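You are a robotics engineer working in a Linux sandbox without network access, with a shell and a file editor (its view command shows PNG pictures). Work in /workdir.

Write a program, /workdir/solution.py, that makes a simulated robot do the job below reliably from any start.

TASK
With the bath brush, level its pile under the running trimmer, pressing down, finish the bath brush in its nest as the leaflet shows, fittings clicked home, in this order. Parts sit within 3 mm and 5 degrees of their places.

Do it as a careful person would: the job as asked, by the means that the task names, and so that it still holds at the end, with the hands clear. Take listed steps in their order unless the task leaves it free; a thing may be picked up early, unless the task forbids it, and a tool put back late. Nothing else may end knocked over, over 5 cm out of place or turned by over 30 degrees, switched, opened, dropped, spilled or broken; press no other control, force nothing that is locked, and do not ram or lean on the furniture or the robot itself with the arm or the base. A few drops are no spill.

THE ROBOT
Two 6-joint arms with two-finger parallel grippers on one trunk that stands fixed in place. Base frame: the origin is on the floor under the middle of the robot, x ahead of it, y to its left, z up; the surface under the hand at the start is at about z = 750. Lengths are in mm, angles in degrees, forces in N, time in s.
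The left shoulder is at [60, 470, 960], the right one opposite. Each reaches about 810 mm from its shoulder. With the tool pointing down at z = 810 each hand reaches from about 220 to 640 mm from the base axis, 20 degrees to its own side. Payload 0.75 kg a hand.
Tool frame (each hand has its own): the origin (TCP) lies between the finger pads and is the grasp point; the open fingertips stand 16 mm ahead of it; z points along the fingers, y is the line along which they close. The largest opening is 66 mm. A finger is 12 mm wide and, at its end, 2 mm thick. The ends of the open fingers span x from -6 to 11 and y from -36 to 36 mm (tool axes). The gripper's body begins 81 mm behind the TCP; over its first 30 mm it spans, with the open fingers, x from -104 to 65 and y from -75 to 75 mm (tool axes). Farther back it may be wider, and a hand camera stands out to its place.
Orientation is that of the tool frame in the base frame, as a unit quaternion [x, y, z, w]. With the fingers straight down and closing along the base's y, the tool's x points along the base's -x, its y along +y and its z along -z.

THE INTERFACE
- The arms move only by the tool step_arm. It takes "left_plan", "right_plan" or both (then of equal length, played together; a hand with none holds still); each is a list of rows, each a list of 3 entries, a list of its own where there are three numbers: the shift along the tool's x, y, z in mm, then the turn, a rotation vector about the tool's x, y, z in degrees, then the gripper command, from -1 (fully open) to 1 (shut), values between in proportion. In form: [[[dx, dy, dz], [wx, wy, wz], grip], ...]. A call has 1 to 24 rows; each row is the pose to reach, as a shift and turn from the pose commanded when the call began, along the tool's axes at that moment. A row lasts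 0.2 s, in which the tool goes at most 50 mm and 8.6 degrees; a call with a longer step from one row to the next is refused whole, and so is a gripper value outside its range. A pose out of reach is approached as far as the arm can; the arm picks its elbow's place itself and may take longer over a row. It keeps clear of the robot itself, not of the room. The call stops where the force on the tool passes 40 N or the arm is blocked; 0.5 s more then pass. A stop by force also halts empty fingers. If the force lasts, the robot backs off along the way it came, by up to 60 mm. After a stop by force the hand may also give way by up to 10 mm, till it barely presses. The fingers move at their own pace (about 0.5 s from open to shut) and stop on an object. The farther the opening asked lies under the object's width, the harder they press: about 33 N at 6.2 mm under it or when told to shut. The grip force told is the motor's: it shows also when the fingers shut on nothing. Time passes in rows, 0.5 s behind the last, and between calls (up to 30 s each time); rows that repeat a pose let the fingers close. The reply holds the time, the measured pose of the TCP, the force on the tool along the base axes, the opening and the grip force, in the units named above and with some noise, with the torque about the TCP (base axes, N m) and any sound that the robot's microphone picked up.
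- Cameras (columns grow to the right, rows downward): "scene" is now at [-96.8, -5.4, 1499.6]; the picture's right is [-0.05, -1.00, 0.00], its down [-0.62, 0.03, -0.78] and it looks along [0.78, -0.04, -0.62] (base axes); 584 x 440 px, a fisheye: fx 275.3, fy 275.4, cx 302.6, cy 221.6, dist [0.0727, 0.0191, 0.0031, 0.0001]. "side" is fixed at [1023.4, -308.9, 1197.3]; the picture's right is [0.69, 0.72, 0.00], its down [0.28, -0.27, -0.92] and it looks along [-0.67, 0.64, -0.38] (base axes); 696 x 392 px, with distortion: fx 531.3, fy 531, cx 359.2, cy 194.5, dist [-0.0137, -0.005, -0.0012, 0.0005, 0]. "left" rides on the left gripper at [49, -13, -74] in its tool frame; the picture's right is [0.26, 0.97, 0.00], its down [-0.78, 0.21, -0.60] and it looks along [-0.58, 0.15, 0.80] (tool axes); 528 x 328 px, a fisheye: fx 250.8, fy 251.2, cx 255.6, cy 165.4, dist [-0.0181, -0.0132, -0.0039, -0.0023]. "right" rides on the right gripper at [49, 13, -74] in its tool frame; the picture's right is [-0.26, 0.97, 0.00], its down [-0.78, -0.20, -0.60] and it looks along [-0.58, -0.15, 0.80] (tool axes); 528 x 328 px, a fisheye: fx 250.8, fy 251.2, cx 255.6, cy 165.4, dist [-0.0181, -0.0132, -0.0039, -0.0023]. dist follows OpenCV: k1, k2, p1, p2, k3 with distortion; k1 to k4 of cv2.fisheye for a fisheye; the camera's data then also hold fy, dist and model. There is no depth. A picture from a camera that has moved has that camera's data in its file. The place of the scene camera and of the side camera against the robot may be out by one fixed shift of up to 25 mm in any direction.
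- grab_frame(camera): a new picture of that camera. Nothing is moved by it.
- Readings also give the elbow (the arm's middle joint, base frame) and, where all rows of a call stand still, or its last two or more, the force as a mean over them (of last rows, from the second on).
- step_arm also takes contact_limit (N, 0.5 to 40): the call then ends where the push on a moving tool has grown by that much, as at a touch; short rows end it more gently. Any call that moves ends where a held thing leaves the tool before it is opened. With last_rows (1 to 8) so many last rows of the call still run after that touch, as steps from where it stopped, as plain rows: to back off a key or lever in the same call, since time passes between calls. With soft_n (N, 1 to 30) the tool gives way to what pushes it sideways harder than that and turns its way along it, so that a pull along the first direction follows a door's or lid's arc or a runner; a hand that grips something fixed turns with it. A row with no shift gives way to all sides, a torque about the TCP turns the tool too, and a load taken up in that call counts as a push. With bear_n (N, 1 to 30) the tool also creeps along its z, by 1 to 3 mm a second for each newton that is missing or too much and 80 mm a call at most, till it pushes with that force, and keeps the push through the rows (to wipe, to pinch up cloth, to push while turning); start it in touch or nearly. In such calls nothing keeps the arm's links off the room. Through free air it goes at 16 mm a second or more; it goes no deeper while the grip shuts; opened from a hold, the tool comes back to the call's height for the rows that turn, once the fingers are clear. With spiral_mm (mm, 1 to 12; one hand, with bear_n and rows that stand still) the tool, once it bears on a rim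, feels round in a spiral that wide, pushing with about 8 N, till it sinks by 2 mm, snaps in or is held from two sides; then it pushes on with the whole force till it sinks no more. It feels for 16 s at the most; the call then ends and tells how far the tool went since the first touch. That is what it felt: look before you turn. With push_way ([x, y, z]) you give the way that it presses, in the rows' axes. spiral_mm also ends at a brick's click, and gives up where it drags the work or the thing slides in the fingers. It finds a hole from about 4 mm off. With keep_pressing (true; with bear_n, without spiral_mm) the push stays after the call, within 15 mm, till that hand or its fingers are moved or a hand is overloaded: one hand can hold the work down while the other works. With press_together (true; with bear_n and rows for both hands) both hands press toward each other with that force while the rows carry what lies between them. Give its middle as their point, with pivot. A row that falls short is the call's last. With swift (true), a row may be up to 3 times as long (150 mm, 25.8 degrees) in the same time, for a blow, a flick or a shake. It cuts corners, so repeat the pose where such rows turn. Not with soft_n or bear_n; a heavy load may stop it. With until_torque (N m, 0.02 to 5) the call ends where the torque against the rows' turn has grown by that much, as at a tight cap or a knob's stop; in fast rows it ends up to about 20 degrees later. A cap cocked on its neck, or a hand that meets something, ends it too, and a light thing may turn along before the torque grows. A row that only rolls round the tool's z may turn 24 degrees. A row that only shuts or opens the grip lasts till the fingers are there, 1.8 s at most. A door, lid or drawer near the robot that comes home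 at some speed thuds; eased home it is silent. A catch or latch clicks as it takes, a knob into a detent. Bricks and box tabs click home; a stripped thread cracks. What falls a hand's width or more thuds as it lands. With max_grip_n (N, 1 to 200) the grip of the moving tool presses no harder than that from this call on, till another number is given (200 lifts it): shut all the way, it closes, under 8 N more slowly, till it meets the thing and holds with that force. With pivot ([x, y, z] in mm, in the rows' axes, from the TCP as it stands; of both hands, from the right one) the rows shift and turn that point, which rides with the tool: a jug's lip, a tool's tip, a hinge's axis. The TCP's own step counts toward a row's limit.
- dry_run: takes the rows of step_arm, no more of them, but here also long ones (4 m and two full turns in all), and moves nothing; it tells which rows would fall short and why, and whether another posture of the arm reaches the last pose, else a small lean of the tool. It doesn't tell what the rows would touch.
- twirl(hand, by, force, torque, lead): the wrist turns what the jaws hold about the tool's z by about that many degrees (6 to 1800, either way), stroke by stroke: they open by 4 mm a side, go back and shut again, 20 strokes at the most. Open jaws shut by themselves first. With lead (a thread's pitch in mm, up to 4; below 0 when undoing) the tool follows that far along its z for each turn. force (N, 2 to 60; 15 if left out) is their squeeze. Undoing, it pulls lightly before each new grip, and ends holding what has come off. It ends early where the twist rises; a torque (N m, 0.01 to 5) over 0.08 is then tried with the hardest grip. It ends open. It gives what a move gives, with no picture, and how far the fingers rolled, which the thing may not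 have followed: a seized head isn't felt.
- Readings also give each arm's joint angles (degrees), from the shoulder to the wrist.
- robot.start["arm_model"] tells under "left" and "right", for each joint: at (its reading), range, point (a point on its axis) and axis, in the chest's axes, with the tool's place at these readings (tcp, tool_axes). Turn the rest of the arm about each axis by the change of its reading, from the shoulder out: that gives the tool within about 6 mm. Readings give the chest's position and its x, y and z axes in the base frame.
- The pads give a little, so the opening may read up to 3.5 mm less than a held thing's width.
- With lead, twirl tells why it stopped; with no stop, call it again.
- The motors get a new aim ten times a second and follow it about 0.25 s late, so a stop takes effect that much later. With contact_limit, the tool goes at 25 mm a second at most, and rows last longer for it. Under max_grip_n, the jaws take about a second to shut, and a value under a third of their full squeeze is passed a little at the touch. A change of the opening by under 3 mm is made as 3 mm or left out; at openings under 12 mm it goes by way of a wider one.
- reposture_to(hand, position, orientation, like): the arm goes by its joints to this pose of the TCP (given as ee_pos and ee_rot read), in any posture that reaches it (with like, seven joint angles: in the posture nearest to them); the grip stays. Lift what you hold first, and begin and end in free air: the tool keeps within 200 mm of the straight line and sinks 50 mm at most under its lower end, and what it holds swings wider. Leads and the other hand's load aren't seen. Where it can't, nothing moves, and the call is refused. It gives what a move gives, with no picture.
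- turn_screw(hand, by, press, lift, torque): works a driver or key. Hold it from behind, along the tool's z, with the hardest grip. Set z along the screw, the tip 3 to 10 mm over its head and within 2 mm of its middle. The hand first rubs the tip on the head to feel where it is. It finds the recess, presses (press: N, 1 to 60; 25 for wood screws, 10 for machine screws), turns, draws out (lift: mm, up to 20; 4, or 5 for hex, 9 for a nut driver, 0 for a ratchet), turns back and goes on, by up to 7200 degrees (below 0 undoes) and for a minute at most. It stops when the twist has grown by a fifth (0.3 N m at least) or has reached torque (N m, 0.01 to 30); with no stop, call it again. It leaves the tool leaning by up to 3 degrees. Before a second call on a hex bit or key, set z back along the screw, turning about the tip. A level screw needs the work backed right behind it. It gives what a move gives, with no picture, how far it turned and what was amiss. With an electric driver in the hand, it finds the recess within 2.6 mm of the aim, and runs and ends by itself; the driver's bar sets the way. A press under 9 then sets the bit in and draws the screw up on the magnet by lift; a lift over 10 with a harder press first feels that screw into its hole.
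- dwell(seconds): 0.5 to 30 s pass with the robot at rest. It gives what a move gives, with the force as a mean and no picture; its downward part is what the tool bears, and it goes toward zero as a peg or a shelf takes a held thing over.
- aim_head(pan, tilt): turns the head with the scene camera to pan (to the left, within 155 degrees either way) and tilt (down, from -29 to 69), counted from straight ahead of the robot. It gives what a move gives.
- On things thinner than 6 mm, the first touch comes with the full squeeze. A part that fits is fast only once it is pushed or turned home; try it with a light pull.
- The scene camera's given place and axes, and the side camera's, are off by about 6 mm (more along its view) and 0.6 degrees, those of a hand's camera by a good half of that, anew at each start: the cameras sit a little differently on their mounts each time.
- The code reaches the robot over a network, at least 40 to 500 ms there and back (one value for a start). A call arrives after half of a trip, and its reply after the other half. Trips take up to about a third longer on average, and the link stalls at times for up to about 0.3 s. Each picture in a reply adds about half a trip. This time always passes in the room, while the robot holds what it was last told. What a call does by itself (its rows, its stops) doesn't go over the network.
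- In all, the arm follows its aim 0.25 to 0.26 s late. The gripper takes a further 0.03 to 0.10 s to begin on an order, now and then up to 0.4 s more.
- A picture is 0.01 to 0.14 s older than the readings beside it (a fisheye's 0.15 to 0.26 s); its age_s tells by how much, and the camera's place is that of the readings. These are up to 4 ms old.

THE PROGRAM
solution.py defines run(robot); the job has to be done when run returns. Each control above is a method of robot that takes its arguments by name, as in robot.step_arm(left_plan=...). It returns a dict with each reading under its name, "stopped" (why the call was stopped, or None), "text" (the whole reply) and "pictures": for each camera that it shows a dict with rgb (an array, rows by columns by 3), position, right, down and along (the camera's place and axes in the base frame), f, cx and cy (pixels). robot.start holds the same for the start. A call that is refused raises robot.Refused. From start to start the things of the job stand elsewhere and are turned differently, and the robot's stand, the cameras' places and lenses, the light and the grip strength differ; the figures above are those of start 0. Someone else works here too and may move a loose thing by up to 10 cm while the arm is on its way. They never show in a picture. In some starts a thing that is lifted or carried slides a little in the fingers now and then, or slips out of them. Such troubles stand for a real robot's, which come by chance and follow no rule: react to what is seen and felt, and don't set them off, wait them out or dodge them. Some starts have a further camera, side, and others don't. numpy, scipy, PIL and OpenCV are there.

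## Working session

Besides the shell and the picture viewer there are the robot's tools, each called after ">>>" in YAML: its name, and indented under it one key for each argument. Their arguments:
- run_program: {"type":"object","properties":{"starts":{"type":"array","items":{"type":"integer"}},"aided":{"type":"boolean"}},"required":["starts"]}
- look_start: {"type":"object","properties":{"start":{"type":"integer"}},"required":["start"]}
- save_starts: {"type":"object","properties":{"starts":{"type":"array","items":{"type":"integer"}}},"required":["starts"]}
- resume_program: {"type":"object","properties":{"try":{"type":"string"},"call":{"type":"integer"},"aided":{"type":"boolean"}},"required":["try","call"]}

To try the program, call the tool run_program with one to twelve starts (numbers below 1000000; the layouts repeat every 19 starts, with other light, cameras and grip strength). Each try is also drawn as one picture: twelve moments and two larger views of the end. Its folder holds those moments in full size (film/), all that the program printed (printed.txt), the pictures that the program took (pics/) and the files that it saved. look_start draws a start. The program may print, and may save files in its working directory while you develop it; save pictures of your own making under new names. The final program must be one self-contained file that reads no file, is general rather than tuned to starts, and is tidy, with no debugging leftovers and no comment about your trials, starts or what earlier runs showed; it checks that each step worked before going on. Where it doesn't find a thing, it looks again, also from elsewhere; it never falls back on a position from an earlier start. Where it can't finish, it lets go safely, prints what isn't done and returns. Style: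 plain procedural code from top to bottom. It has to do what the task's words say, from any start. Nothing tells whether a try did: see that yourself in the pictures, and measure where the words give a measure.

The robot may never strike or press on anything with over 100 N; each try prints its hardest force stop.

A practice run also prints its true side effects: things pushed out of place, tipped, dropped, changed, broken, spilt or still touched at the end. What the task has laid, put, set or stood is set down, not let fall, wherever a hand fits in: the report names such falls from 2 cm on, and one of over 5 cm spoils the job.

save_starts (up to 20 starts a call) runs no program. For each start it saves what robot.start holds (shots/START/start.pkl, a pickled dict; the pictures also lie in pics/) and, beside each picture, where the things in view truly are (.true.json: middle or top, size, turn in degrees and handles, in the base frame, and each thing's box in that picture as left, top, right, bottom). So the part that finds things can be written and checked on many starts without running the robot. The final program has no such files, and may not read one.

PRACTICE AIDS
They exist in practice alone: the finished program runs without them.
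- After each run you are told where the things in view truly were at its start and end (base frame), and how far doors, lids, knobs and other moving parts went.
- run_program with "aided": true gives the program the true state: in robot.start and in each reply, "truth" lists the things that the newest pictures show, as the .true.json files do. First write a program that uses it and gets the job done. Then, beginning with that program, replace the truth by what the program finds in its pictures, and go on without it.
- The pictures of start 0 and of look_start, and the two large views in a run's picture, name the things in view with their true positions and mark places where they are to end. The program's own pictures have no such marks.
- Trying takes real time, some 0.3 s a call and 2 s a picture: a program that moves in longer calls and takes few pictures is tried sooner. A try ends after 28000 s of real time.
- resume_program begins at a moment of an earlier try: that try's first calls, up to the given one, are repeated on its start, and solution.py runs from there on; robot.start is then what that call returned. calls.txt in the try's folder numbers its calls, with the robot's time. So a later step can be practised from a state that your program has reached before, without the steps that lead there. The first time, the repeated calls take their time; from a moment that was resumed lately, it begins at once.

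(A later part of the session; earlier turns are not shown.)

```bash
cd /workdir && cat src/p2_see.py; cat pr.sh ends.sh; cat mm.py cr.py | head -60
```

```text
# ---------------------------------------------------------------- edges in a picture

# A thing stands out from what lies behind it in one of these mixes of red, green and blue.
TONES = {'any': [(0, 0, 0)], 'line': [(0, 0, 0)], 'dark': [(-.5, -.5, -.5)], 'light': [(.3, .5, .7)],
         'blue': [(-1, 0, 1)], 'wood': [(1, 0, -1)], 'brown': [(0, -1, -.6)], 'red': [(1, -1, 0)],
         'green': [(-1.5, 1.5, 0)], 'grey': [(-1, 0, 1.3)], 'brass': [(.6, .3, -1.7), (.5, .1, 0)],
         'steel': [(1.6, 0, -.8), (.3, .5, .7)]}

# How much blue there is in a part's colour for its red.
BLUENESS = {'brush': 1.7, 'grip': 0.52, 'rivet': 0.26, 'pad': 0.34, 'eyelet': 0.92, 'loop': 0.95}


def bend(pic, t):
    k, t2 = pic['dist'], np.minimum(t * t, 1.8)
    return 1 + t2 * (k[0] + t2 * (k[1] + t2 * (k[2] + t2 * k[3])))


def project(pic, X):
    """Pixels of points given in the axes of a fisheye camera."""
    r = np.hypot(X[..., 0], X[..., 1]) + 1e-9
    t = np.minimum(np.arctan2(r, X[..., 2]), 1.35)
    d = t * bend(pic, t) / r
    return np.stack([pic['f'] * X[..., 0] * d + pic['cx'], pic['fy'] * X[..., 1] * d + pic['cy']], -1)


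def on_level(pic, uv, z):
    """Where the rays of pixels meet the level z."""
    x, y = (uv[..., 0] - pic['cx']) / pic['f'], (uv[..., 1] - pic['cy']) / pic['fy']
    t = d = np.hypot(x, y) + 1e-9
    for _ in range(10):
        t = d / bend(pic, t)
    T = world(pic['camera'])
    ray = np.stack([x / d * np.sin(t), y / d * np.sin(t), np.cos(t)], -1) @ T[:3, :3].T
    return T[:3, 3] + ray * (z - T[2, 3]) / np.minimum(ray[..., 2:], -1e-3)


def hidden(part, eye, P):
    normals = part['planes'][:, :3]
    a, b = normals @ eye + part['planes'][:, 3] + 0.15, (P - eye) @ normals.T
    t = -a / np.where(b == 0, 1e-9, b)
    return np.where(b < 0, t, 0).max(1) < np.where(b >= 0, t, 1).min(1, initial=1)


def contour(pic, part, T):
    """Points a few pixels apart on the contour of a part, with their pixels and outward normals."""
    v, e, eye = put(T, part['v']), part['e'], inv(T)[:, 3]
    if 'faces' in part:
        front = part['faces'] @ eye > 0
        e = e[front[:, 0] != front[:, 1]]
    t = np.linspace(0, 1, 17)[:, None]
    fine = v[e[:, 0], None] * (1 - t) + v[e[:, 1], None] * t
    fine /= norm(fine, axis=2, keepdims=True)
    arc = np.r_[0, np.cumsum(norm(np.diff(fine, axis=1), axis=2))] * pic['f']
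    t, i = np.modf(np.interp(np.arange(1, arc[-1], np.clip(arc[-1] / 50, 2, 4)), arc, np.arange(len(arc)) / 16))
    a, b = v[e[i.astype(int)].T]
    X = a + (b - a) * t[:, None]
    uv = project(pic, X)
    n = (project(pic, X + (b - a) * 1e-3) - uv)[:, ::-1] * (1, -1)
    inward = project(pic, X + (v.mean(0) - X) * 1e-3) - uv
    n *= np.where((inward * n).sum(1) > 0, -1, 1)[:, None] / (norm(n, axis=1)[:, None] + 1e-12)
    return X, uv, n


def outline(pic, names):
    """The points of the named things' contours that should show in the picture."""
    back = inv(world(pic['camera']))
    poses = {name: back @ world(name) for name in S['shown']}
    rows = []
    for name in names:
        for part in LOOKS[kind(name)]:
            if part['tone']:
                X, uv, n = contour(pic, part, poses[name])
                rows.append((X, uv, n) + tuple(np.full(len(X), a) for a in (name, part['tone'], len(rows))))
    o = dict(zip(('X', 'uv', 'n', 'name', 'tone', 'part'), map(np.concatenate, zip(*rows))))
    size = np.array(pic['rgb'].shape[1::-1])
    ok = (o['X'][:, 2] > 0.58 * norm(o['X'], axis=1)) & ((o['uv'] > 4) & (o['uv'] < size - 5)).all(1)
    for name, T in poses.items():
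        T = inv(T)
        P = put(T, o['X'])
        for part in LOOKS[kind(name)]:
            if 'planes' in part:
                ok[ok] = ~hidden(part, T[:3, 3], P[ok])
    return {key: value[ok] for key, value in o.items()}


def edges(pic, o, reach):
    """For each point of an outline: how far out the best edge lies (pixels), and how clear it is."""
    s = np.arange(-reach - 2, reach + 2.01, 0.5)
    profile = 0
    for k in (-1.5, 0, 1.5):
        m = np.float32((o['uv'] + o['n'][:, ::-1] * (k, -k))[:, None] + s[:, None] * o['n'][:, None])
        profile = profile + cv2.remap(pic['smooth'], m, None, cv2.INTER_LINEAR, borderMode=cv2.BORDER_REPLICATE) / 3
    fall, s = profile[:, 2:-6] - profile[:, 6:-2], s[5:-5]
    sig = (np.array([(TONES[tone] * 2)[:2] for tone in o['tone']]) @ fall.transpose(0, 2, 1)).max(1)
    plain, line = o['tone'] == 'any', o['tone'] == 'line'
    sig[plain] = norm(fall[plain], axis=2)
    light = profile[line].sum(2)
    sig[line] = np.minimum(light[:, :-8], light[:, 8:]) - light[:, 4:-4]
    sig /= profile.mean((1, 2))[:, None] + 30
    a, b, c = sig[:, :-2], sig[:, 1:-1], sig[:, 2:]
    merit = np.sqrt(np.maximum(b, 0)) * ((b >= a) & (b > c)) * np.exp(-0.5 * (s / reach) ** 2)
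    best = np.arange(len(merit)), merit.argmax(1)
    a, b, c = a[best], b[best], c[best]
    off = s[best[1]] + 0.25 * np.clip((a - c) / np.minimum(a - 2 * b + c, -1e-9), -1, 1)
    return off, np.clip((b - 0.04) / 0.10, 0, 1) * (merit[best] > 0)


def nearness(pic, tone):
    """Half-size maps for 12 directions: how near an edge of that tone lies."""
    if tone not in pic:
        img = cv2.GaussianBlur(pic['smooth'], (0, 0), 0.7)
        level = cv2.blur(img.mean(2), (9, 9)) + 30
        g = img @ np.float32([(1 / 3,) * 3] if tone in ('any', 'line') else TONES[tone]).T
        gx, gy, xx, xy, yy = (np.atleast_3d(cv2.Sobel(g, -1, *order)) / level[..., None]
                              for order in ((1, 0), (0, 1), (2, 0), (1, 1), (0, 2)))
        maps = []
        for u, v, _ in ring(1, 0, n=12).tolist():
            m = -gx * u - gy * v
            if tone == 'line':
                m = 2 * (xx * u * u + 2 * xy * u * v + yy * v * v) - abs(m)
            else:
                m = (abs(m) if tone == 'any' else m) - abs(gx * v - gy * u)
            m = cv2.dilate(np.clip((m.max(2) - 0.08) / 0.2, 0, 1), np.ones((5, 5)))[::2, ::2]
            m = cv2.GaussianBlur(m, (0, 0), 1.3) - 0.6 * cv2.blur(m, (17, 17))
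            maps.append(np.pad(m[1:-1, 1:-1], 1))
        pic[tone] = np.array(maps)
    return pic[tone]


def search(pic, o, T, spread, n=1000):
    """The motion (in the axes T, drawn with that covariance) that lays an outline best on the edges."""
    rng = S['rng']
    some = rng.permutation(len(o['X']))[:150]
    tones, tone = np.unique(o['tone'][some], return_inverse=True)
    maps = np.array([nearness(pic, t) for t in tones])
    way = np.round(heading(o['n'][some].T) / 30).astype(int) % 12
    P, root = put(inv(T), o['X'][some]), np.linalg.cholesky(spread)
    draws = np.vstack([np.zeros(6), rng.normal(size=(2 * n, 6))])
    for k in range(6):
        d = draws @ root.T
        R = T[:3, :3] @ Rot.from_rotvec(d[:, 3:] * RAD).as_matrix()
        X = np.float32(P @ R.transpose(0, 2, 1) + put(T, d[:, :3])[:, None])
        uv = np.clip(project(pic, X) / 2 + 0.5, 0, np.array(maps.shape[:1:-1]) - 1).astype(int)
        merit = maps[tone, way, uv[..., 1], uv[..., 0]].mean(1) - 0.003 * (draws ** 2).sum(1)
        best = draws[np.argsort(-merit)[:40]]
        draws = np.vstack([best, rng.choice(best, n) + rng.normal(size=(n, 6)) * 0.5 * 0.62 ** k])
    return root @ best[0]


# ---------------------------------------------------------------- what is where

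def place(name, parent, T, sd=(0,) * 6):
    """Enter a pose in the filter, or start it afresh: T in its parent's axes, unsure by sd in its own."""
    if name in S['nodes']:
        at = S['nodes'][name]['at']
    else:
        at = slice(len(S['x']), len(S['x']) + 6)
        S['x'], S['cov'] = np.pad(S['x'], (0, 6)), np.pad(S['cov'], (0, 6))
    S['nodes'][name] = dict(parent=parent, T=T, at=at)
    S['x'][at] = S['cov'][at] = S['cov'][:, at] = 0
    doubt(name, sd)
    if kind(name) in LOOKS and name not in S['shown']:
        S['shown'].append(name)


def doubt(name, sd, keep=1.0, axes=np.eye(4)):
    """Make a pose less sure by sd, which counts in the given axes (seen from its own)."""
    at, root = S['nodes'][name]['at'], adjoint(axes) * sd
    S['x'][at] *= keep
    S['cov'][at] *= keep
    S['cov'][:, at] *= keep
    S['cov'][at, at] += root @ root.T


def belief():
    return {key: S[key].copy() for key in ('nodes', 'x', 'cov', 'shown')}


def restore(kept):
    S.update({key: value.copy() for key, value in kept.items()})


def local(name):
    node = S['nodes'][name]
    x = S['x'][node['at']]
    if name.endswith('joints'):
        return arm(kind(name), S['q'][kind(name)] + x)
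    return node['T'] @ nudge(x)


def holder(name):
    return S['nodes'][name]['parent']


def world(name):
    return np.eye(4) if name == 'room' else world(holder(name)) @ local(name)


def between(a, b):
    return inv(world(a)) @ world(b)


def rides_on(name, other):
    return name == other or name != 'room' and rides_on(holder(name), other)


def riders(name):
    return [other for other in S['shown'] if rides_on(other, name)]


def twists(name):
    """How the pose moves, in the room's axes, with each entry of the filter's state."""
    if name == 'room':
        return np.zeros((6, len(S['x'])))
    node = S['nodes'][name]
    J, A = twists(node['parent']), adjoint(world(name))
    if name.endswith('joints'):
        A = A @ jacobian(kind(name), S['q'][kind(name)] + S['x'][node['at']])
    J[:, node['at']] = A
    return J


def align(pic, name, n=1000):
    """Lay a thing, with all that rides on it, roughly on the picture."""
    o = outline(pic, riders(name))
    if len(o['X']) >= 8:
        J = adjoint(inv(world(name))) @ (twists(name) - twists(pic['camera']))
        spread = J @ S['cov'] @ J.T + 1e-6 * np.eye(6)
        d = search(pic, o, between(pic['camera'], name), spread, n)
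        S['x'] += S['cov'] @ J.T @ np.linalg.solve(spread, d)


def fit(pic, names=None, rough=(), n=1000, loosen=(0,) * 6, reach=6):
    """Update the filter from a picture. Tells for each thing what share of its outline was found."""
    names, prior, cov = names or S['shown'], S['x'].copy(), S['cov']
    for name in rough:
        align(pic, name, n)
        doubt(name, loosen)
    for reach in [r for r in (8, 6, 4, 3, 2, 2) if rough or r <= reach]:
        o = outline(pic, names)
        if len(o['X']) < 8:
            S['x'] = prior
            return dict.fromkeys(names, 0.0)
        off, clear = edges(pic, o, reach)
        g = np.stack([((project(pic, o['X'] + e / 100) - o['uv']) * o['n']).sum(1) * 100 for e in np.eye(3)], 1)
        G = np.c_[g, np.cross(o['X'], g) * RAD] @ adjoint(inv(world(pic['camera'])))
        weight = clear / (1 + (off / (0.3 * reach)) ** 2) / max(1, reach / 3) ** 2
        weight /= 1 + np.bincount(o['part'])[o['part']] / 25
        A, b, eye = np.zeros_like(cov), 0, twists(pic['camera'])
        for name in np.unique(o['name']):
            m, J = o['name'] == name, twists(name) - eye
            # Blur and glare shift all edges of a part alike.
            alike = (o['part'][m] == o['part'][m, None]) * weight[m]
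            GW = G[m].T * weight[m] @ (np.eye(m.sum()) - alike / (alike.sum(1, keepdims=True) + 3))
            A += J.T @ GW @ G[m] @ J
            b = b + J.T @ GW @ off[m]
        after = np.linalg.solve(np.eye(len(cov)) + cov @ A, cov)
        S['x'] = prior + after @ (b + A @ (S['x'] - prior))
    S['cov'] = (after + after.T) / 2
    found = clear * (abs(off) < 1.3)
    return {name: found[o['name'] == name].sum() / max(8, (o['name'] == name).sum()) for name in names}


def camera_pose(pic):
    axes = np.array([pic['right'], pic['down'], pic['along']], float).T
    return frame(pic['position'], Rot.from_matrix(axes).as_matrix())


def picture(camera):
    reply = S['robot'].grab_frame(camera=camera)
    listen(reply)
    pic = dict(reply['pictures'][camera], camera=camera + ' camera')
    pic['dist'] = [float(k) for k in pic['dist']]
    pic['smooth'] = cv2.GaussianBlur(np.float32(pic['rgb']), (0, 0), 0.7)
    if camera in HANDS:
        note_pose(camera, camera_pose(pic) @ inv(frame(TIPS) @ S['nodes'][pic['camera']]['T']), S['q'][camera])
    else:
        S['nodes'][pic['camera']]['T'] = camera_pose(pic)
    return pic


def patches(pic, colour, z):
    """The largest near patches of a colour, as poses on the level z with x along their length."""
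    img = pic['smooth']
    bright = img[img.sum(2) > np.percentile(img.sum(2), 75)]
    r, g, b = (img / np.median(bright, axis=0)).transpose(2, 0, 1)
    mask = {'blue': (b > 1.35 * r + 0.03) & (b > 1.15 * g), 'green': (g > 1.3 * r + 0.02) & (g > 0.95 * b)}[colour]
    _, label, stats, _ = cv2.connectedComponentsWithStats(
        cv2.morphologyEx(np.uint8(mask), cv2.MORPH_OPEN, np.ones((3, 3))))
    poses = []
    for k in 1 + np.argsort(-stats[1:, cv2.CC_STAT_AREA])[:4]:
        P = on_level(pic, np.argwhere(label == k)[:, ::-1], z)
        middle, (length, width), yaw = cv2.minAreaRect(np.float32(P[:, :2]))
        if norm(middle) < 1300:
            poses.append(flat(*middle, z, yaw + 90 * (width > length)))
    return poses


def own_colour(pic, name):
    """Whether the picture shows a part's colour just inside its outline."""
    o = outline(pic, [name])
    u, v = np.int32(o['uv'] - 2 * o['n'] + 0.5)[o['part'] == 0].T
    r, _, b = pic['smooth'][v, u].T + 1
    return len(u) > 0 and abs(np.log(np.median(b / r) / BLUENESS[kind(name)])) < 0.5


def seek(pic, name, guesses, sd, enough, parent='room', n=1000):
    """Try a thing at several poses and keep the one that fits best. Tells how well."""
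    before, best, best_share = belief(), None, -1
    for T in guesses:
        own_sd = (np.reshape(sd, (2, 3)) @ T[:3, :3] ** 2).ravel()
        place(name, parent, inv(world(parent)) @ T, own_sd)
        share = np.mean(list(fit(pic, riders(name), [name], n, 5 * own_sd).values()))
        if share > best_share and (name not in LAID_OUT or own_colour(pic, name)):
            best, best_share = belief(), share
        restore(before)
        if best_share > enough:
            break
    restore(best or before)
    return best_share


# pr.sh run from to [grep]
awk -v a=$2 -v b=$3 '{n=substr($1,2)+0} n>=a&&n<=b' runs/$1/printed.txt | grep -E "${4:-.}" | sed -E 's/ +/ /g; s/\[ /[/g; s/ \]/]/g' | cut -c1-${5:-170}
for r in runs/$1*; do echo "${r#runs/}: $(grep -E 'RAISED|^(Trouble|Lost|[A-Za-z]*Error)|END|Not done' $r/printed.txt | head -${2:-1} | cut -c1-130 | tr '\n' ';')"; done
import sys
from PIL import Image
a=sys.argv[1:]; ims=[]
for x in a:
    if '_' in x: run=x; continue
    ims.append(Image.open(f'/workdir/runs/{run}/fit{int(x):03d}.jpg').resize((660,410)))
n=2; m=Image.new('RGB',(660*n,410*((len(ims)+n-1)//n)))
for i,im in enumerate(ims): m.paste(im,(660*(i%n),410*(i//n)))
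m.save('/tmp/m.jpg',quality=88)
exec(open('lab.py').read())
t=sys.argv[1]; d=load(t); ims=[]
W=int(os.environ.get('W',110)); H=int(os.environ.get('H',130)); k=float(os.environ.get('K',2.6))
for n in map(int,sys.argv[2:]):
    state(d,n); h,p=getpic(d,n); ims.append(crop(p,h,W,H,k,ov=[x for x in S['shown'] if x not in('trimmer','leaflet')],tag=str(n),at=(0,0,18)))
sheet(ims,int(os.environ.get('N',4)))
```

```bash
cd /workdir && ls runs | grep 065; python ins.py 065 | cut -c1-260; cat ins.py
```

```text
065_start304
065_start305
065_start306
065_start307
065_start308
065_start309
065_start310
065_start311
065_start312
065_start313
065_start314
065_start315
304 | r1 d4 s20 P | r2 d4 s19 P | r3 d4 s19 P | pd d2 s9 P | et r6 s14 P | lp r2 d3 s8 r-11 d-11 r-11 d-11 r-12 d-12 r-12 d-11 r-12 d-12 r-12 d-11 r6 s7 d3 s4 r3 s3 d3 s6
305 | r1 d4 s20 P | r2 d4 s20 P | r3 d5 s20 P | pd d3 s9 P | et r8 s15 P | lp r6 s12
306 | r1 d1 r6 s19 P | r2 d1 r0 d7 s20 P | r3 d5 s21 P | pd d3 s9 p p p P | et r7 s15 P | lp r5 s12
307 | r1 d5 s21 P | r2 d1 s19 P | r3 d8 s20 P | pd d2 r6 s10 P | et r1 r1 r1 s4 r3 s9 r8 r9 r-4 r4 r6 s4 r5 s5 r5 s4 r4 s3 r2 r2 s2 r1 r4 s2 r2 r8 s9 r3 s11
308 | r1 d3 s20 P | r2 d4 s21 P | r3 d11 s20 P | pd d2 s2 r6 s10 P | et r7 s16 P | lp r7 s12
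309 | r1 d3 s21 P | r2 d0 r6 s19 P | r3 d4 s20 P | pd d3 s10 P | et r7 s15 P | lp r4 s11
310 | r1 d5 s19 P | r2 d7 s21 P | r3 d6 s20 P | pd d4 s10 P | et r7 s15 P | lp r7 s12
311 | r1 d6 s19 P | r2 d0 r10 s20 P | r3 d4 s19 P | pd d2 s9 P | et r7 s15 P | lp r7 s11
312 | r1 d4 s20 P | r2 d5 s20 P | r3 d4 s21 P | pd d2 s11 p p p p d3 s10 P | et r1 s14 P | lp r5 s12
313 
314 | r1 d7 s20 P | r2 d8 s21 P | r3 d8 s20 P | pd d6 s10 P | et r7 s15 P | lp r7 s12
315 | r1 d1 r6 s12 d1 r1 d1 r7 s14 d4 s13 r7 s13
import sys,glob,re
for r in sorted(glob.glob(f'runs/{sys.argv[1]}*')):
    out=[];cur=None
    for l in open(r+'/printed.txt'):
        m=re.search(r'> (drop_in|rock_in|sink) (\w+(?: \d)?) .*?in by (-?[\d.]+)',l)
        if m:
            if m[2]!=cur: cur=m[2]; out.append('| '+cur[0]+cur[-1])
            out.append(f'{m[1][0]}{float(m[3]):.0f}')
        m=re.search(r'> lay_grip \[(.*?)\] TRUE \[(.*?)\].*tilt (\S+)',l)
        if m: out.append(f'G est{m[1].split()[2]} z{m[2].split()[2]} t{m[3]}')
        m=re.search(r'> push_home (\w+(?: \d)?) (True|False)',l)
        if m: out.append('P' if m[2]=='True' else 'p')
    print(r[-3:],' '.join(out))
```

```bash
cd /workdir && grep -n "choose loop" runs/065_start304/printed.txt | cut -c1-200; tail -n 70 runs/065_start304/printed.txt | sed -E 's/ +/ /g; s/\[ /[/g; s/ \]/]/g' | cut -c1-160 | head -5
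```

```text
545:[395 618s] > choose loop left tilt 32 [ 42.  61.  44.  31.  56. -58.] [ 54.  47.  71. -14.  89. 151.] cost 97
889:[639 986s] > choose loop left tilt 56 [ 64.  95.  19. -73. 135.  18.] [ 58.  66.  43. -26. 119. 146.] cost 1045
989:[714 1098s] > choose loop left tilt 8 [  52.   78.   44.  -86.   65. -148.] [ 43.  26. 102.  12.  47. -50.] cost 590
1044:[751 1150s] > choose loop left tilt 8 [  51.   72.   53.  -84.   66. -145.] [ 44.  26. 101.  11.  48. -51.] cost 447
[711 1095s] look l l-1.00 l+1.00 bd0.07 bh0.80 gp0.42 r10.94 r20.91 r30.82 pd1.00 et0.79 held [78.4 -0.2 4.9 -0.4 -0.5 -0.2]
[711 1095s] > set_down [-1.4 -0.4 3.6 0.5 0.1 0.2] 
[712 1097s] jaws (50,) {} 49.6 0.0 moved [-1.2 -0.7 -2.9]
[713 1098s] drive l [358 250 797] miss [0.4 0.1 -0.4] F [-1 1 -4] w 49.6 q [35 19 114 4 48 -53]
[714 1098s] look l l-1.00 l+1.00 bd0.10 bh0.68 gp0.18 r10.88 r20.90 r30.79 pd0.96 et0.74 
```

```bash
cd /workdir && bash pr.sh 065_start304 395 440 . 190
```

```text
[395 618s] look l l-1.00 l+1.00 bd0.80 bh0.97 gp0.39 r20.96 r30.89 et0.55 lp0.62 
[395 618s] > push_home eyelet True [-0.9 -0.6 1.7 0.5 1. 0.2] 
[395 618s] > fit_part eyelet clicked True [-0.9 -0.6 1.7 0.5 1. 0.2] [-1.4 1. -0.3]
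[395 618s] > choose loop left tilt 32 [42. 61. 44. 31. 56. -58.] [54. 47. 71. -14. 89. 151.] cost 97
[396 621s] drive l [489 -35 832] miss [-0.9 -1.8 -0.6] F [-14 11 1] w 27.0 q [42 58 42 30 61 -55]
[397 621s] look l l-1.00 l+0.82 bd0.73 lp0.29 
[398 621s] look l l-1.00 l+0.83 bd0.72 lp0.31 
[399 621s] look l l-1.00 l+0.83 bd0.72 lp0.48 
[400 624s] drive l [491 -34 791] miss [1.2 -0.7 -0.6] F [3 -2 2] w 27.0 q [42 59 48 29 51 -51]
[401 624s] look l l-1.00 l+1.00 bd0.64 lp0.27 
[402 624s] look l l-1.00 l+1.00 bd0.62 lp0.24 
[403 624s] look l l-1.00 l+1.00 bd0.61 lp0.37 
[404 627s] drive l [491 -34 790] miss [1.1 -0.6 3.2] F [0 0 1] w 27.0 q [42 59 49 29 51 -51]
[405 628s] drive l [491 -34 790] miss [1.2 -0.9 3.1] F [6 -5 1] w 27.0 q [42 59 49 29 51 -52]
[406 629s] drive l [490 -33 787] miss [0.4 -0.1 -0.3] F [7 -5 -1] w 27.0 q [42 59 49 29 50 -52]
[407 630s] jaws (0,) {} 3.4 33.3 moved [0.4 -0.3 1.6]
[408 630s] look l l-1.00 l+1.00 bd0.61 lp0.28 held [-2.8 0.1 20.9 -49.6 -0.3 -172.7]
[409 630s] look l l-1.00 l+1.00 bd0.63 lp0.40 held [-0.6 0.1 19.2 -45. -2.3 -173.]
[409 630s] > take left loop in hand [-0.6 0.1 19.2 -45. -2.3 -173.] w 3.4 
[410 634s] drive l [490 -34 808] miss [-0.7 -0.4 -0.9] F [-1 1 -4] w 3.4 q [42 57 49 29 52 -50]
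[411 634s] look l l-1.00 l+0.82 bd0.65 lp0.22 held [-0.3 0.1 19.1 -43.8 -2.9 -173.]
[412 634s] look l l-1.00 l+0.57 bd0.66 lp0.19 held [1.9 -0.5 20.3 -42.6 -1.4 -173.5]
[413 634s] look l l-1.00 l+1.00 bd0.65 lp0.39 held [-7.4 0.2 1.7 63.8 4.6 166.6]
[415 646s] drive l [358 149 804] miss [-3.4 -6.7 -1.1] F [2 -8 0] w 3.4 q [56 53 61 -18 102 147]
[416 646s] look l l-0.50 l+0.75 bd0.32 bh0.06 gp0.62 r30.00 et0.21 lp0.36 held [-6.9 0.6 1.7 63.3 3.8 165.9]
[416 646s] at [6.7 -0.7 24.9 0.3 -0.4 -0.4] 
[416 646s] > carry loop in hand [-6.9 0.6 1.7 63.3 3.8 165.9] 
[417 650s] drive l [360 152 803] miss [-2.4 -3.7 5.2] F [3 -11 0] w 3.4 q [61 47 75 -28 90 166]
[418 650s] look l l-0.50 l+0.92 bd0.41 bh0.31 gp0.17 tr0.10 r20.04 et0.12 lp0.35 held [-7.1 0.7 1.7 63.6 3.4 165.5]
[418 650s] at [4.4 0.2 26.1 20.5 -1.9 -0.4] 
[419 656s] > rock_in loop [0. 1. 0. 0.] in by 1.5 [5.8 -6.7 12.5 -0.5 -0.5 -0.2] [-8 4 7] 
[420 656s] look l l-0.50 l+0.92 bd0.43 bh0.27 r30.12 et0.50 lp0.32 held [-6.7 0.8 1.6 63.4 3.2 165.7]
[421 656s] look l l-0.60 l+0.88 bd0.50 bh0.39 r30.03 et0.67 lp0.19 held [-7.7 1.4 3.3 61.7 -3.8 163.5]
[422 656s] look l l-0.50 l+0.75 bd0.49 bh0.31 r30.61 et0.46 lp0.23 held [-15.3 1.5 14.1 59.1 -1.8 164.1]
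[422 656s] at [5.7 -3. 12.1 -0.6 -0.3 0.2] 
[423 660s] drive l [357 150 804] miss [-1.5 0.5 -0.7] F [0 -4 -5] w 3.4 q [56 53 62 -17 102 147]
[424 660s] look l l-0.62 l+0.88 bd0.32 bh0.25 gp0.12 et0.14 lp0.27 held [-7.4 0.9 2. 61.6 2.6 165.9]
[425 660s] look l l-0.75 l+0.88 bd0.41 bh0.32 gp0.30 et0.16 lp0.41 held [-10.3 0.9 5.7 69. -3.4 161.]
[426 663s] drive l [356 152 800] miss [-4.9 -6.8 -0.] F [2 -7 1] w 3.4 q [58 53 65 -23 101 147]
[427 663s] look l l-0.75 l+0.95 bd0.44 bh0.29 gp0.32 tr0.08 et0.14 lp0.44 held [-10.9 0.9 6. 70.8 -3.7 160.1]
[427 663s] at [7.7 -3.9 18.5 -0.3 -2. -0.7] 
[428 665s] drive l [358 154 800] miss [-3. -5.5 -0.5] F [-6 4 2] w 3.4 q [59 54 64 -24 102 148]
[429 665s] look l l-0.75 l+0.88 bd0.35 bh0.03 gp0.26 et0.17 lp0.42 held [-11.1 1. 6. 71. -3.9 159.9]
[429 665s] at [6. -2.3 18. 0.2 -0.7 -0.6] 
[429 665s] > aim loop [6. -2.3 18. 0.2 -0.7 -0.6] 
[430 668s] drive l [360 156 792] miss [-1.6 -3.9 1.2] F [-7 6 4] w 3.4 q [58 55 64 -25 102 148]
[430 668s] > drop_in loop in by 2.8 [3.8 -1.7 11.2 0.5 0.1 -0.6] [-7 6 4] 
[431 668s] look l l+0.38 bd0.42 bh0.10 gp0.00 tr0.06 et0.18 lp0.47 held [-11.3 0.9 5.8 71.1 -4.4 159.5]
[431 668s] at [4.2 -0.9 10.9 0.3 -0.1 -0.3] 
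[434 671s] look l l-0.50 l+0.62 bd0.49 bh0.09 et0.27 lp0.38 held [-11.3 1.1 5.9 70.8 -5. 159.1]
[434 671s] at [4.2 -0.6 5.4 0.2 -0.1 0.1] 
[436 676s] look l l-0.50 l+0.50 bd0.47 bh0.08 tr0.05 et0.32 lp0.39 held [-11.5 1.2 5.8 70.7 -6.1 158.6]
[436 676s] at [4.3 0.2 5.3 0.3 -0.2 -0.3] 
[438 680s] look l l-0.62 l+0.38 bd0.47 bh0.10 tr0.08 r10.21 r20.12 et0.38 lp0.35 held [-12.2 1.3 5.3 69.4 -7. 158.9]
[438 680s] at [4.9 0.3 5.9 0.4 1.1 -0.6] 
[438 680s] > sink loop in by 8.1 [4.9 0.3 5.9 0.4 1.1 -0.6] [-6 5 6] 
[439 683s] drive l [364 159 810] miss [1.9 3.3 1.2] F [6 -10 -3] w 3.4 q [59 52 65 -27 102 147]
[440 683s] look l l-0.75 l+0.75 bd0.26 bh0.33 gp0.14 tr0.13 r30.33 et0.12 lp0.49 held [-12.9 1.3 5. 68.6 -7.1 159.1]
[440 683s] at [2.1 3. 28.8 0.7 2.2 -0.2] 
```

```bash
cd /workdir && python mm.py 065_start304 399 403 409 413 416 429
```

```text
(no output)
```

View /tmp/m.jpg

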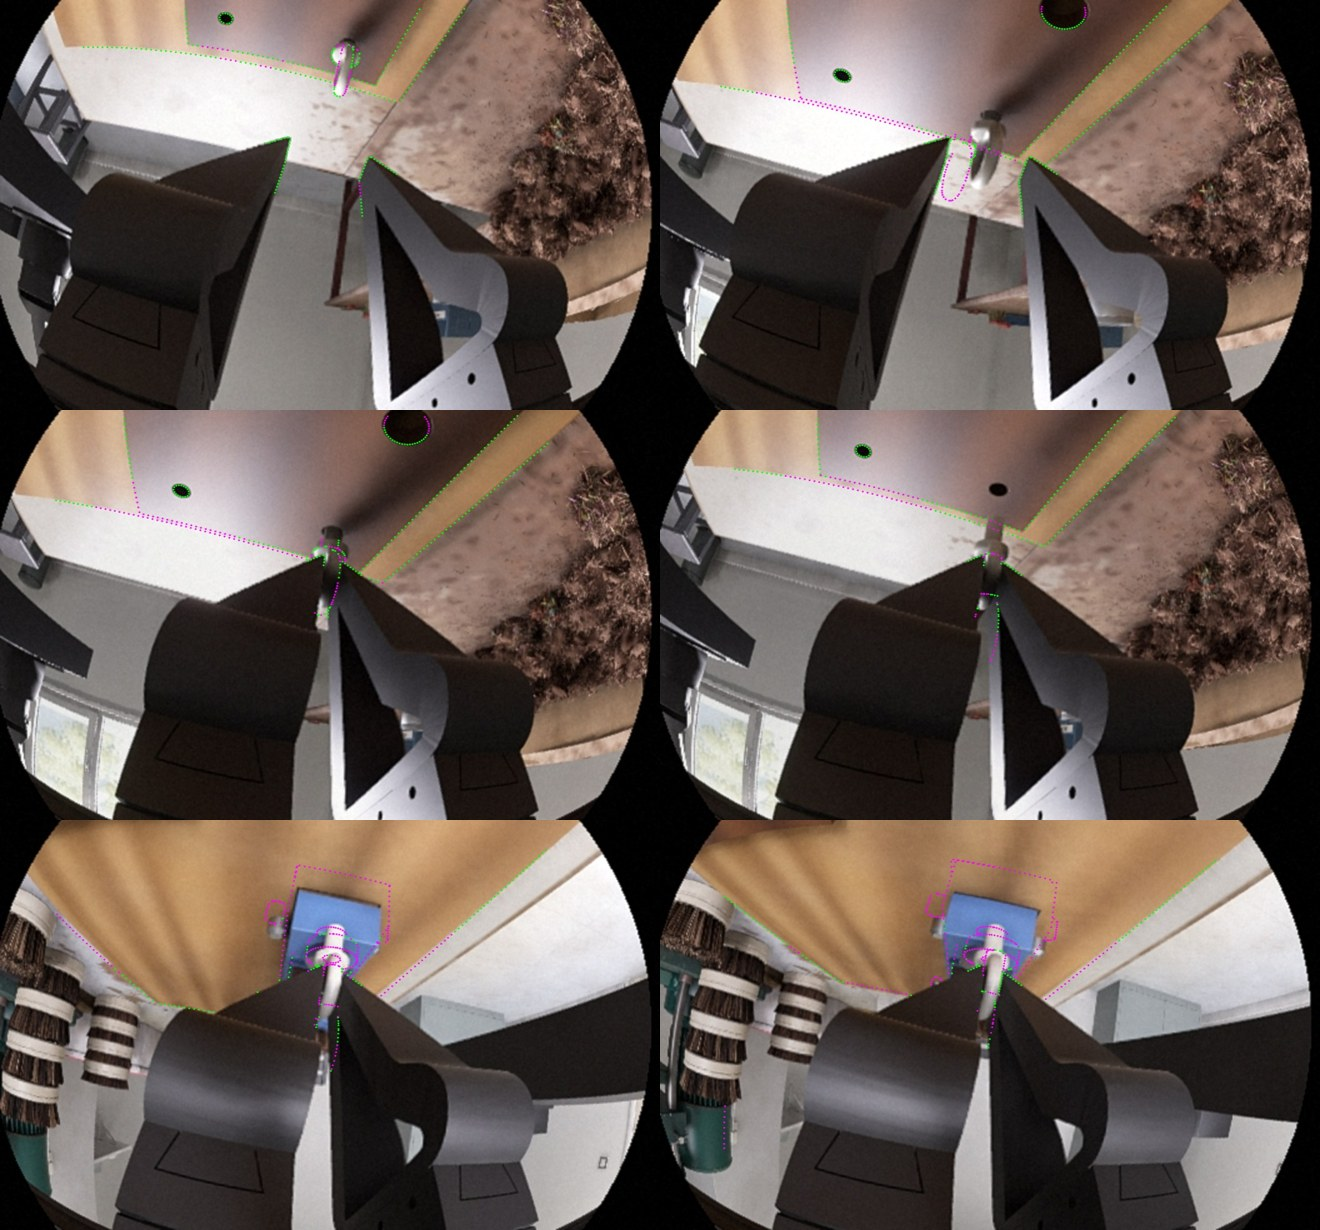

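```bash
cd /workdir && cat lab.py rs.py | cut -c1-220; bash pr.sh 065_start313 176 285 '>|Mishap|seek|TEXT' 170 | head -70
```

```text
import pickle,zlib,glob,sys,time,os
exec(''.join(open(f).read() for f in sorted(glob.glob('/workdir/src/p[0-9]*.py'))))
np.set_printoptions(precision=2,suppress=True,linewidth=220)
def load(t): return pickle.load(open(f'/workdir/runs/{t}/dev.pkl','rb'))
def state(d,n): S.clear(); S.update(pickle.loads(zlib.decompress(d['states'][n])))
import re
from PIL import Image
def getpic(d,n):
    h=[e[2]['camera'] for e in d['log'] if e[0]==n and e[1]=='grab_frame'][0]
    p=dict(d['pics'][n],camera=h+' camera'); p['dist']=[float(k) for k in p['dist']]; p['smooth']=cv2.GaussianBlur(np.float32(p['rgb']),(0,0),.7); return h,p
def crop(p,h,W=64,H=84,k=2.5,ov=None,tag='',at=(0,0,8),img=None):
    c=project(p,put(inv(local(h+' camera')),at)); w,hh=int(W*k),int(H*k)
    M=np.array([[k,0,w/2-k*c[0]],[0,k,hh/2-k*c[1]]])
    im=cv2.warpAffine(np.array(p['rgb'] if img is None else img),M,(w,hh),flags=cv2.INTER_CUBIC); im=(255*(im/255.)**0.8).astype(np.uint8)
    if ov:
        for uv in outline(p,ov)['uv'][::2]: cv2.circle(im,tuple(np.round((uv*k+M[:,2])*8).astype(int)),3,(0,255,0),-1,cv2.LINE_AA,3)
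    cv2.putText(im,tag,(3,12),0,.4,(255,255,255),1); return im
def sheet(ims,n):
    while len(ims)%n: ims.append(ims[0]*0)
    Image.fromarray(np.vstack([np.hstack(ims[i:i+n]) for i in range(0,len(ims),n)])).save('/tmp/m.jpg',quality=90)
def lines(t,pat): return [(int(l[1:].split()[0]),l) for l in open(f'/workdir/runs/{t}/printed.txt') if re.search(pat,l)]
def runs(p): return [os.path.basename(os.path.dirname(f)) for f in sorted(glob.glob(f'/workdir/runs/{p}*/dev.pkl'))]
import sys,glob,re,numpy as np
rows=[]
for r in sorted(sum([glob.glob(f'runs/{a}*') for a in sys.argv[1:]],[])):
    L=open(r+'/printed.txt').read().split('\n'); at=None;q=None
    for i,l in enumerate(L):
        m=re.search(r'  at \[(.*?)\]',l)
        if m: at=np.array(m[1].split(),float)
        m=re.search(r'drive . .* q \[(.*?)\]',l)
        if m: q=np.array(m[1].split(),float)
        m=re.search(r'> rock_in (\w+)(?: \d)? \[(.*?)\] in by (-?[\d.]+)',l)
        if m and at is not None and np.hypot(at[3],at[4])>12:
            w=np.array([at[4],-at[3]]); w/=np.linalg.norm(w)
            rows.append((m[1],float(m[3])>3,at[:2]@w+1.2,at[:2]@(-w[1],w[0]),q[4]))
for n in ('eyelet','rivet','loop','pad'):
    R=[r for r in rows if r[0]==n]
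    for name,f in (('cross',lambda r:abs(r[3])),('along',lambda r:r[2])):
        print(n,name,[(lo,sum(r[1] for r in R if lo<=f(r)<hi),sum(1 for r in R if lo<=f(r)<hi)) for lo,hi in (((0,.7),(.7,1.4),(1.4,9)) if name=='cross' else ((-9,-1),(-1,0),(0,1),(1,9)))])
[178 314s] > take left brush in hand [113. -0.1 5.5 -46.6 -0.1 -173.7] w 33.7 
[183 323s] TEXT stopped in row 5 (left hand): the held thing left the tool; the commanded pose is now the measured one
[183 326s] > carry RAISED Trouble('the left arm was stopped on its way')
[183 326s] > lay_in_nest RAISED Trouble('the left arm was stopped on its way')
[184 327s] > put_back left
[189 338s] seek brush 1.0 [341.6 65.4 774.9 -6.9 -3.7 101.9]
[189 338s] > find brush board [70.6 30.7 8.9 2.8 9.6 -166.4] 
[189 338s] > choose brush left tilt 0 [53. 27. 107. -5. 41. -25.] [49. 16. 129. 2. 34. 134.] cost 26
[189 338s] > choose brush left tilt 0 [53. 27. 107. -5. 41. -25.] [49. 16. 129. 2. 34. 134.] cost 26
[197 351s] > take left brush in hand [78.1 0. 4.5 0.8 0.9 179.6] w 33.7 
[202 366s] > carry brush in hand [77.8 0.1 4.5 1. 1.3 179.5] 
[204 368s] > aim brush [-0.5 0.7 9.7 0.1 0. -0.7] 
[206 371s] > set_down [-1. -0.3 -0.9 1.1 -0.6 -0.] 
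[209 374s] > let_go brush [-1.3 -0.5 0. -0. -0. -0.] 
[209 374s] > lay_in_nest [-1.3 -0.5 0. -0. -0. -0.] 
[209 374s] > choose grip left tilt 0 [67. 45. 74. 2. 61. -28.] [55. 18. 119. 2. 42. -40.] cost 13
[217 388s] > take left grip in hand [0.5 -0.1 4. -0.3 -0.2 0.1] w 23.5 
[221 396s] > carry grip in hand [1.2 0. 4.9 -1.6 -2. -0.] 
[223 398s] > aim grip [0.1 -0.7 6.5 0.8 0. -0.1] 
[232 411s] > aim grip [-0.1 -1.6 6.8 0.2 0.3 -0.] 
[241 425s] > aim grip [-0.5 -1.7 6.1 -0. 0.1 -0.1] 
[247 435s] > let_go grip [0.3 -0.1 0.8 -0.5 1.9 0.2] 
[247 435s] > lay_grip [0.3 -0.1 0.8 -0.5 1.9 0.2] 
[247 435s] > choose rivet 1 left tilt 8 [57. 36. 86. 3. 49. -9.] [52. 11. 128. -0. 33. 4.] cost 18
[278 474s] > take RAISED Lost('the rivet 1 cannot be grasped')
[278 474s] > fit_part RAISED Lost('the rivet 1 cannot be grasped')
[282 481s] seek brush 0.92 [262.5 303.6 765.6 0.6 -1. -91.4]
[282 481s] > find brush board [-166.4 -54.5 0. 0. 0. -0.2] 
[284 486s] seek rivet 1 0.61 [366. 19.5 761.5 0.3 0.5 -90.9]
[284 486s] > find rivet 1 board [115.4 55.1 -4.5 -0.1 0.5 0.4] 
[284 486s] > lay_in_nest [-1.3 0.3 0. -0. -0. -0.2] 
```

```bash
cd /workdir && bash pr.sh 065_start313 247 262 . 150 | head -22; python mm.py 065_start313 189 249 251 284
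```

```text
[247 435s] look l l-1.00 l+1.00 bd0.79 bh1.00 gp0.65 r10.05 r20.79 r30.86 et0.77 lp0.26 
[247 435s] > let_go grip [0.3 -0.1 0.8 -0.5 1.9 0.2] 
[247 435s] > lay_grip [0.3 -0.1 0.8 -0.5 1.9 0.2] 
[247 435s] > choose rivet 1 left tilt 8 [57. 36. 86. 3. 49. -9.] [52. 11. 128. -0. 33. 4.] cost 18
[248 438s] drive l [329 42 834] miss [1.7 1.7 -0.] F [-4 9 -1] w 33.3 q [56 32 84 3 55 -9]
[249 438s] look l l-1.00 l+0.50 bd0.94 r10.13 pd0.10 et0.95 lp0.65 
[250 438s] look l l-1.00 l+0.50 bd0.17 tr0.38 r10.18 pd0.04 et0.30 lp0.25 
[251 438s] look l l-1.00 l+0.50 bd0.95 r10.59 pd0.10 et0.92 lp0.66 
[252 442s] drive l [362 23 792] miss [0.3 -0. -0.4] F [-7 8 0] w 33.3 q [54 42 74 3 55 -11]
[253 442s] look l l-1.00 l+0.73 bd0.76 r10.52 r20.38 pd0.05 et0.94 lp0.48 
[254 444s] drive l [363 22 788] miss [0.1 -1.1 -0.1] F [-6 7 2] w 33.2 q [54 43 74 4 54 -11]
[255 445s] jaws (0,) {} 0.0 21.3 moved [0.5 -0.6 -0.5]
[256 446s] jaws (33.5,) {} 33.8 0.1 moved [-0.9 -0.5 0.2]
[257 448s] drive l [362 22 812] miss [0.2 0.9 -0.9] F [-1 0 -5] w 34.0 q [54 40 74 3 57 -10]
[258 450s] drive l [362 23 833] miss [-0.5 0.1 -0.3] F [-1 -2 -5] w 34.0 q [54 39 73 3 60 -11]
[259 450s] look l l-0.99 l+1.00 bd0.87 r10.54 r20.37 r30.58 pd0.16 et0.94 lp0.70 
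[260 452s] drive l [363 23 792] miss [-0.7 1.4 -0.8] F [0 -2 3] w 34.0 q [54 42 74 4 55 -11]
[261 452s] look l l-1.00 l+0.78 bd0.77 r10.41 r20.32 pd0.25 et0.93 lp0.57 
[262 455s] drive l [364 21 790] miss [-0.9 -0.3 3.] F [-8 10 4] w 33.8 q [54 43 73 3 56 -11]
```

View /tmp/m.jpg

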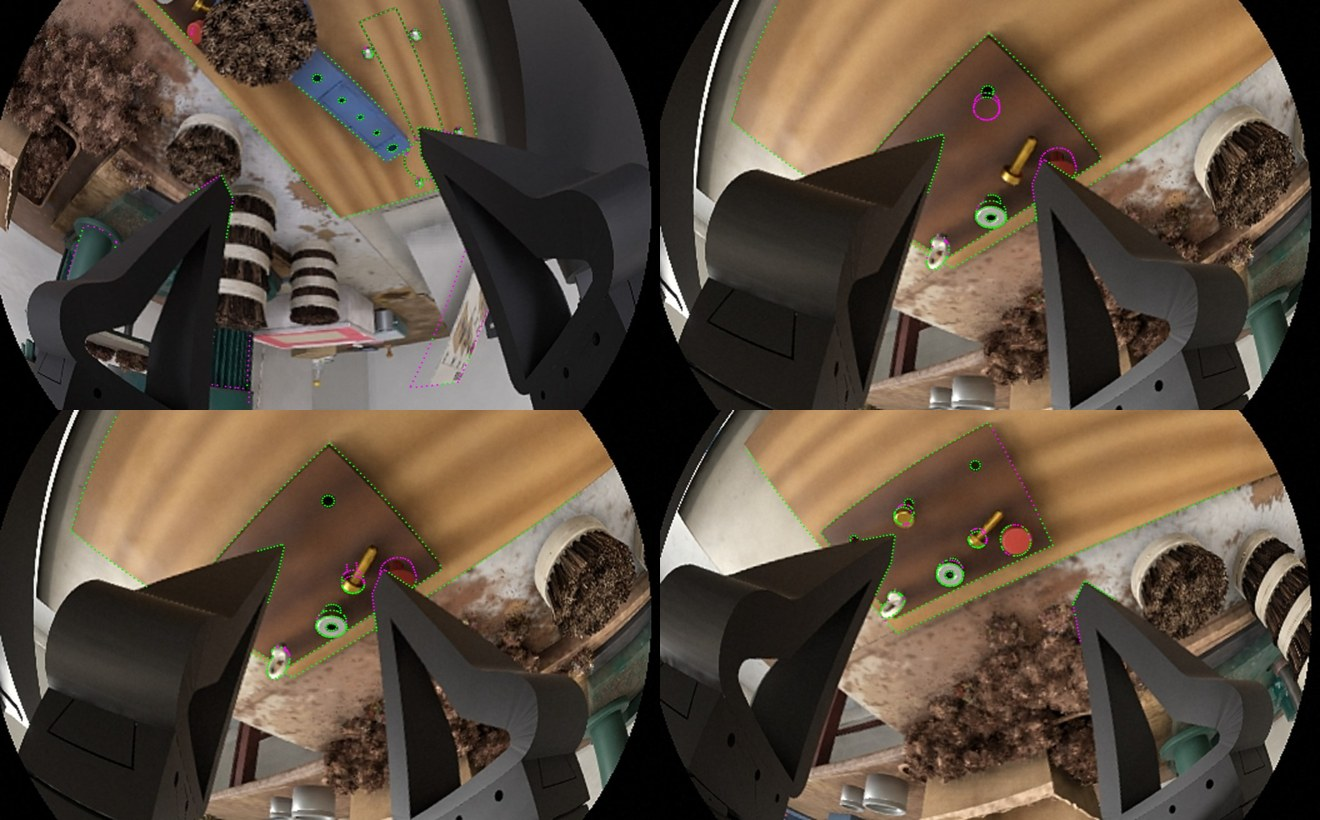

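```bash
cd /workdir && for r in 306 312; do a=$(grep -m1 "choose pad" runs/065_start$r/printed.txt | cut -c2-4); b=$(grep -m1 "choose eyelet" runs/065_start$r/printed.txt | cut -c2-4); bash pr.sh 065_start$r $a $b '>|TEXT|Mishap' 150; echo; done
```

```text
[362 597s] > push_home rivet 3 True [-0.2 -0.1 1.4 -1.2 1. 0.1] 
[362 597s] > fit_part rivet 3 clicked True [-0.2 -0.1 1.4 -1.2 1. 0.1] [2.1 -0.1 -0.1]
[362 597s] > choose pad right tilt 24 [50. 38. 89. -5. 28. 7.] [68. 58. 48. 3. 49. -9.] cost 58
[369 606s] > take right pad in hand [-1.9 0.5 13.1 34.8 -5.1 161.5] w 16.8 
[373 613s] > carry pad in hand [-1.5 0.2 13.3 31.4 -1.4 162.7] 
[375 616s] > aim pad [-1.4 -0.1 15.7 -0.9 -0.3 0.3] 
[376 618s] > drop_in pad in by 2.9 [-0.1 0.3 8.8 0.2 0.1 0.2] [-3 -9 4] 
[378 621s] > sink pad in by 9.4 [-0.6 0.5 2.3 0.2 0.2 0.1] [2 3 3] 
[382 624s] > let_go pad [0. 0.2 1.2 0. 0.4 0.2] 
[390 643s] > click_home False [66.2 -1.1 27.1] [4 11 31]
[393 647s] > push_home pad False [-0.1 -0.1 0.8 -0. -0.2 0.3] 
[401 664s] > click_home False [65.6 -3.3 26.6] [8 21 32]
[404 668s] > push_home pad False [0.1 -0.1 0.7 -0.2 -0.6 0.3] 
[412 686s] > click_home False [65.7 -1.1 27.2] [0 5 29]
[415 689s] > push_home pad False [0.2 -0.1 0.4 -0.1 -1.2 0.1] 
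[421 697s] TEXT heard: snap
[421 701s] > click_home True [64.2 -0.3 27.8] [2 2 5]
[424 704s] > push_home pad True [0.4 -0.3 -0.9 0.1 -1.3 0.1] 
[424 704s] > fit_part pad clicked True [0.4 -0.3 -0.9 0.1 -1.3 0.1] [1.4 0.2 -0.]
[424 704s] > choose eyelet right tilt 8 [45. 39. 83. -1. 49. -0.] [64. 45. 71. 1. 55. -13.] cost 17

[350 625s] > push_home rivet 3 True [0.6 -0.2 1.7 0.2 -1.8 -0.2] 
[350 625s] > fit_part rivet 3 clicked True [0.6 -0.2 1.7 0.2 -1.8 -0.2] [2.3 0.1 -0.3]
[350 625s] > choose pad right tilt 24 [48. 40. 86. -0. 32. -3.] [67. 58. 48. 6. 52. -17.] cost 56
[357 634s] > take right pad in hand [-1.4 0.4 12.5 35. -4.5 161.4] w 16.7 
[361 643s] > carry pad in hand [-1. 0.1 12.6 31.2 -1.5 162.6] 
[365 647s] > aim pad [-0.1 -1.8 13.6 -0.4 0.2 0.2] 
[366 650s] > drop_in pad in by 2.0 [-0.9 1. 9.7 0.2 0.2 0.2] [-5 -12 4] 
[368 652s] > sink pad in by 10.9 [-0.8 0.7 0.8 0.2 0.2 -0.] [-5 -12 0] 
[372 656s] > let_go pad [0.4 0.3 1. -0. -0.9 -0.] 
[380 676s] > click_home False [63.4 -2. 27.1] [3 9 32]
[383 680s] > push_home pad False [0.3 0.3 0.5 -0.2 -1.4 0.] 
[391 699s] > click_home False [64.3 -1.9 27.3] [4 14 29]
[394 703s] > push_home pad False [0.4 0.1 0.5 -0.2 -1.7 0.] 
[402 720s] TEXT stopped in row 4 (right hand): the force on the tool passed its limit at 40 N (the readings are from after the stop); the commanded po
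[402 722s] > click_home False [63.2 -2.6 29.4] [-3 -4 2]
[406 727s] > push_home pad False [0.5 0.3 0.1 -0.5 -2. -0.] 
[414 746s] > click_home False [64.6 -1. 27.4] [5 18 30]
[417 749s] > push_home pad False [0.6 0.1 0.3 -0.3 -2.4 -0.1] 
[417 749s] > fit_part RAISED Trouble('the pad has not clicked home')
[421 759s] > find brush board [-162.5 -55.7 0. 0. 0. 0.3] 
[423 763s] > find pad brush [62.8 0.8 6.5 0.5 -1. 0.8] 
[423 763s] > choose brush left tilt 0 [55. 29. 104. 1. 47. -32.] [55. 29. 104. 1. 47. -32.] cost 5
[423 763s] > choose brush left tilt 0 [55. 29. 104. 1. 47. -32.] [55. 29. 104. 1. 47. -32.] cost 5
[431 777s] > take left brush in hand [78.6 0. 4.3 -0.6 -0.4 -0.1] w 33.7 
[433 780s] > set_down [1.2 -0.6 0.6 0.5 0.3 0.2] 
[436 784s] > let_go brush [1.5 -0.5 0. -0. -0. 0.1] 
[436 784s] > lay_in_nest [1.5 -0.5 0. -0. -0. 0.1] 
[436 784s] > choose pad left tilt 8 [52. 21. 115. 7. 36. -39.] [52. 23. 113. 9. 39. -42.] cost 57
[443 793s] > take left pad in hand [1.3 0.1 12.1 -0.2 -7.3 0.1] w 18.0 
[447 799s] > carry pad in hand [1.4 0. 12.3 -0.2 -7.2 0.2] 
[451 803s] > aim pad [-0.9 -0.9 16.5 0.1 0.1 -0.] 
[452 806s] > drop_in pad in by 3.2 [0.7 0.2 8.5 0. -0.1 -0.1] [2 -2 3] 
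[454 808s] > sink pad in by 10.2 [0.2 0.2 1.5 0.1 -0.3 0.3] [-1 1 3] 
[458 813s] > let_go pad [-0.3 -0.2 1.7 0.8 -0.6 0.3] 
[462 819s] TEXT heard: snap
[462 821s] > click_home True [64.9 0.1 25.4] [2 -3 14]
[465 824s] > push_home pad True [-0.4 0. 1.3 1. -0.6 0.4] 
[465 824s] > fit_part pad clicked True [-0.4 0. 1.3 1. -0.6 0.4] [0.6 -1.5 0.4]
[465 824s] > choose eyelet right tilt 8 [44. 41. 79. 1. 54. -8.] [63. 46. 70. 3. 59. -21.] cost 19
```

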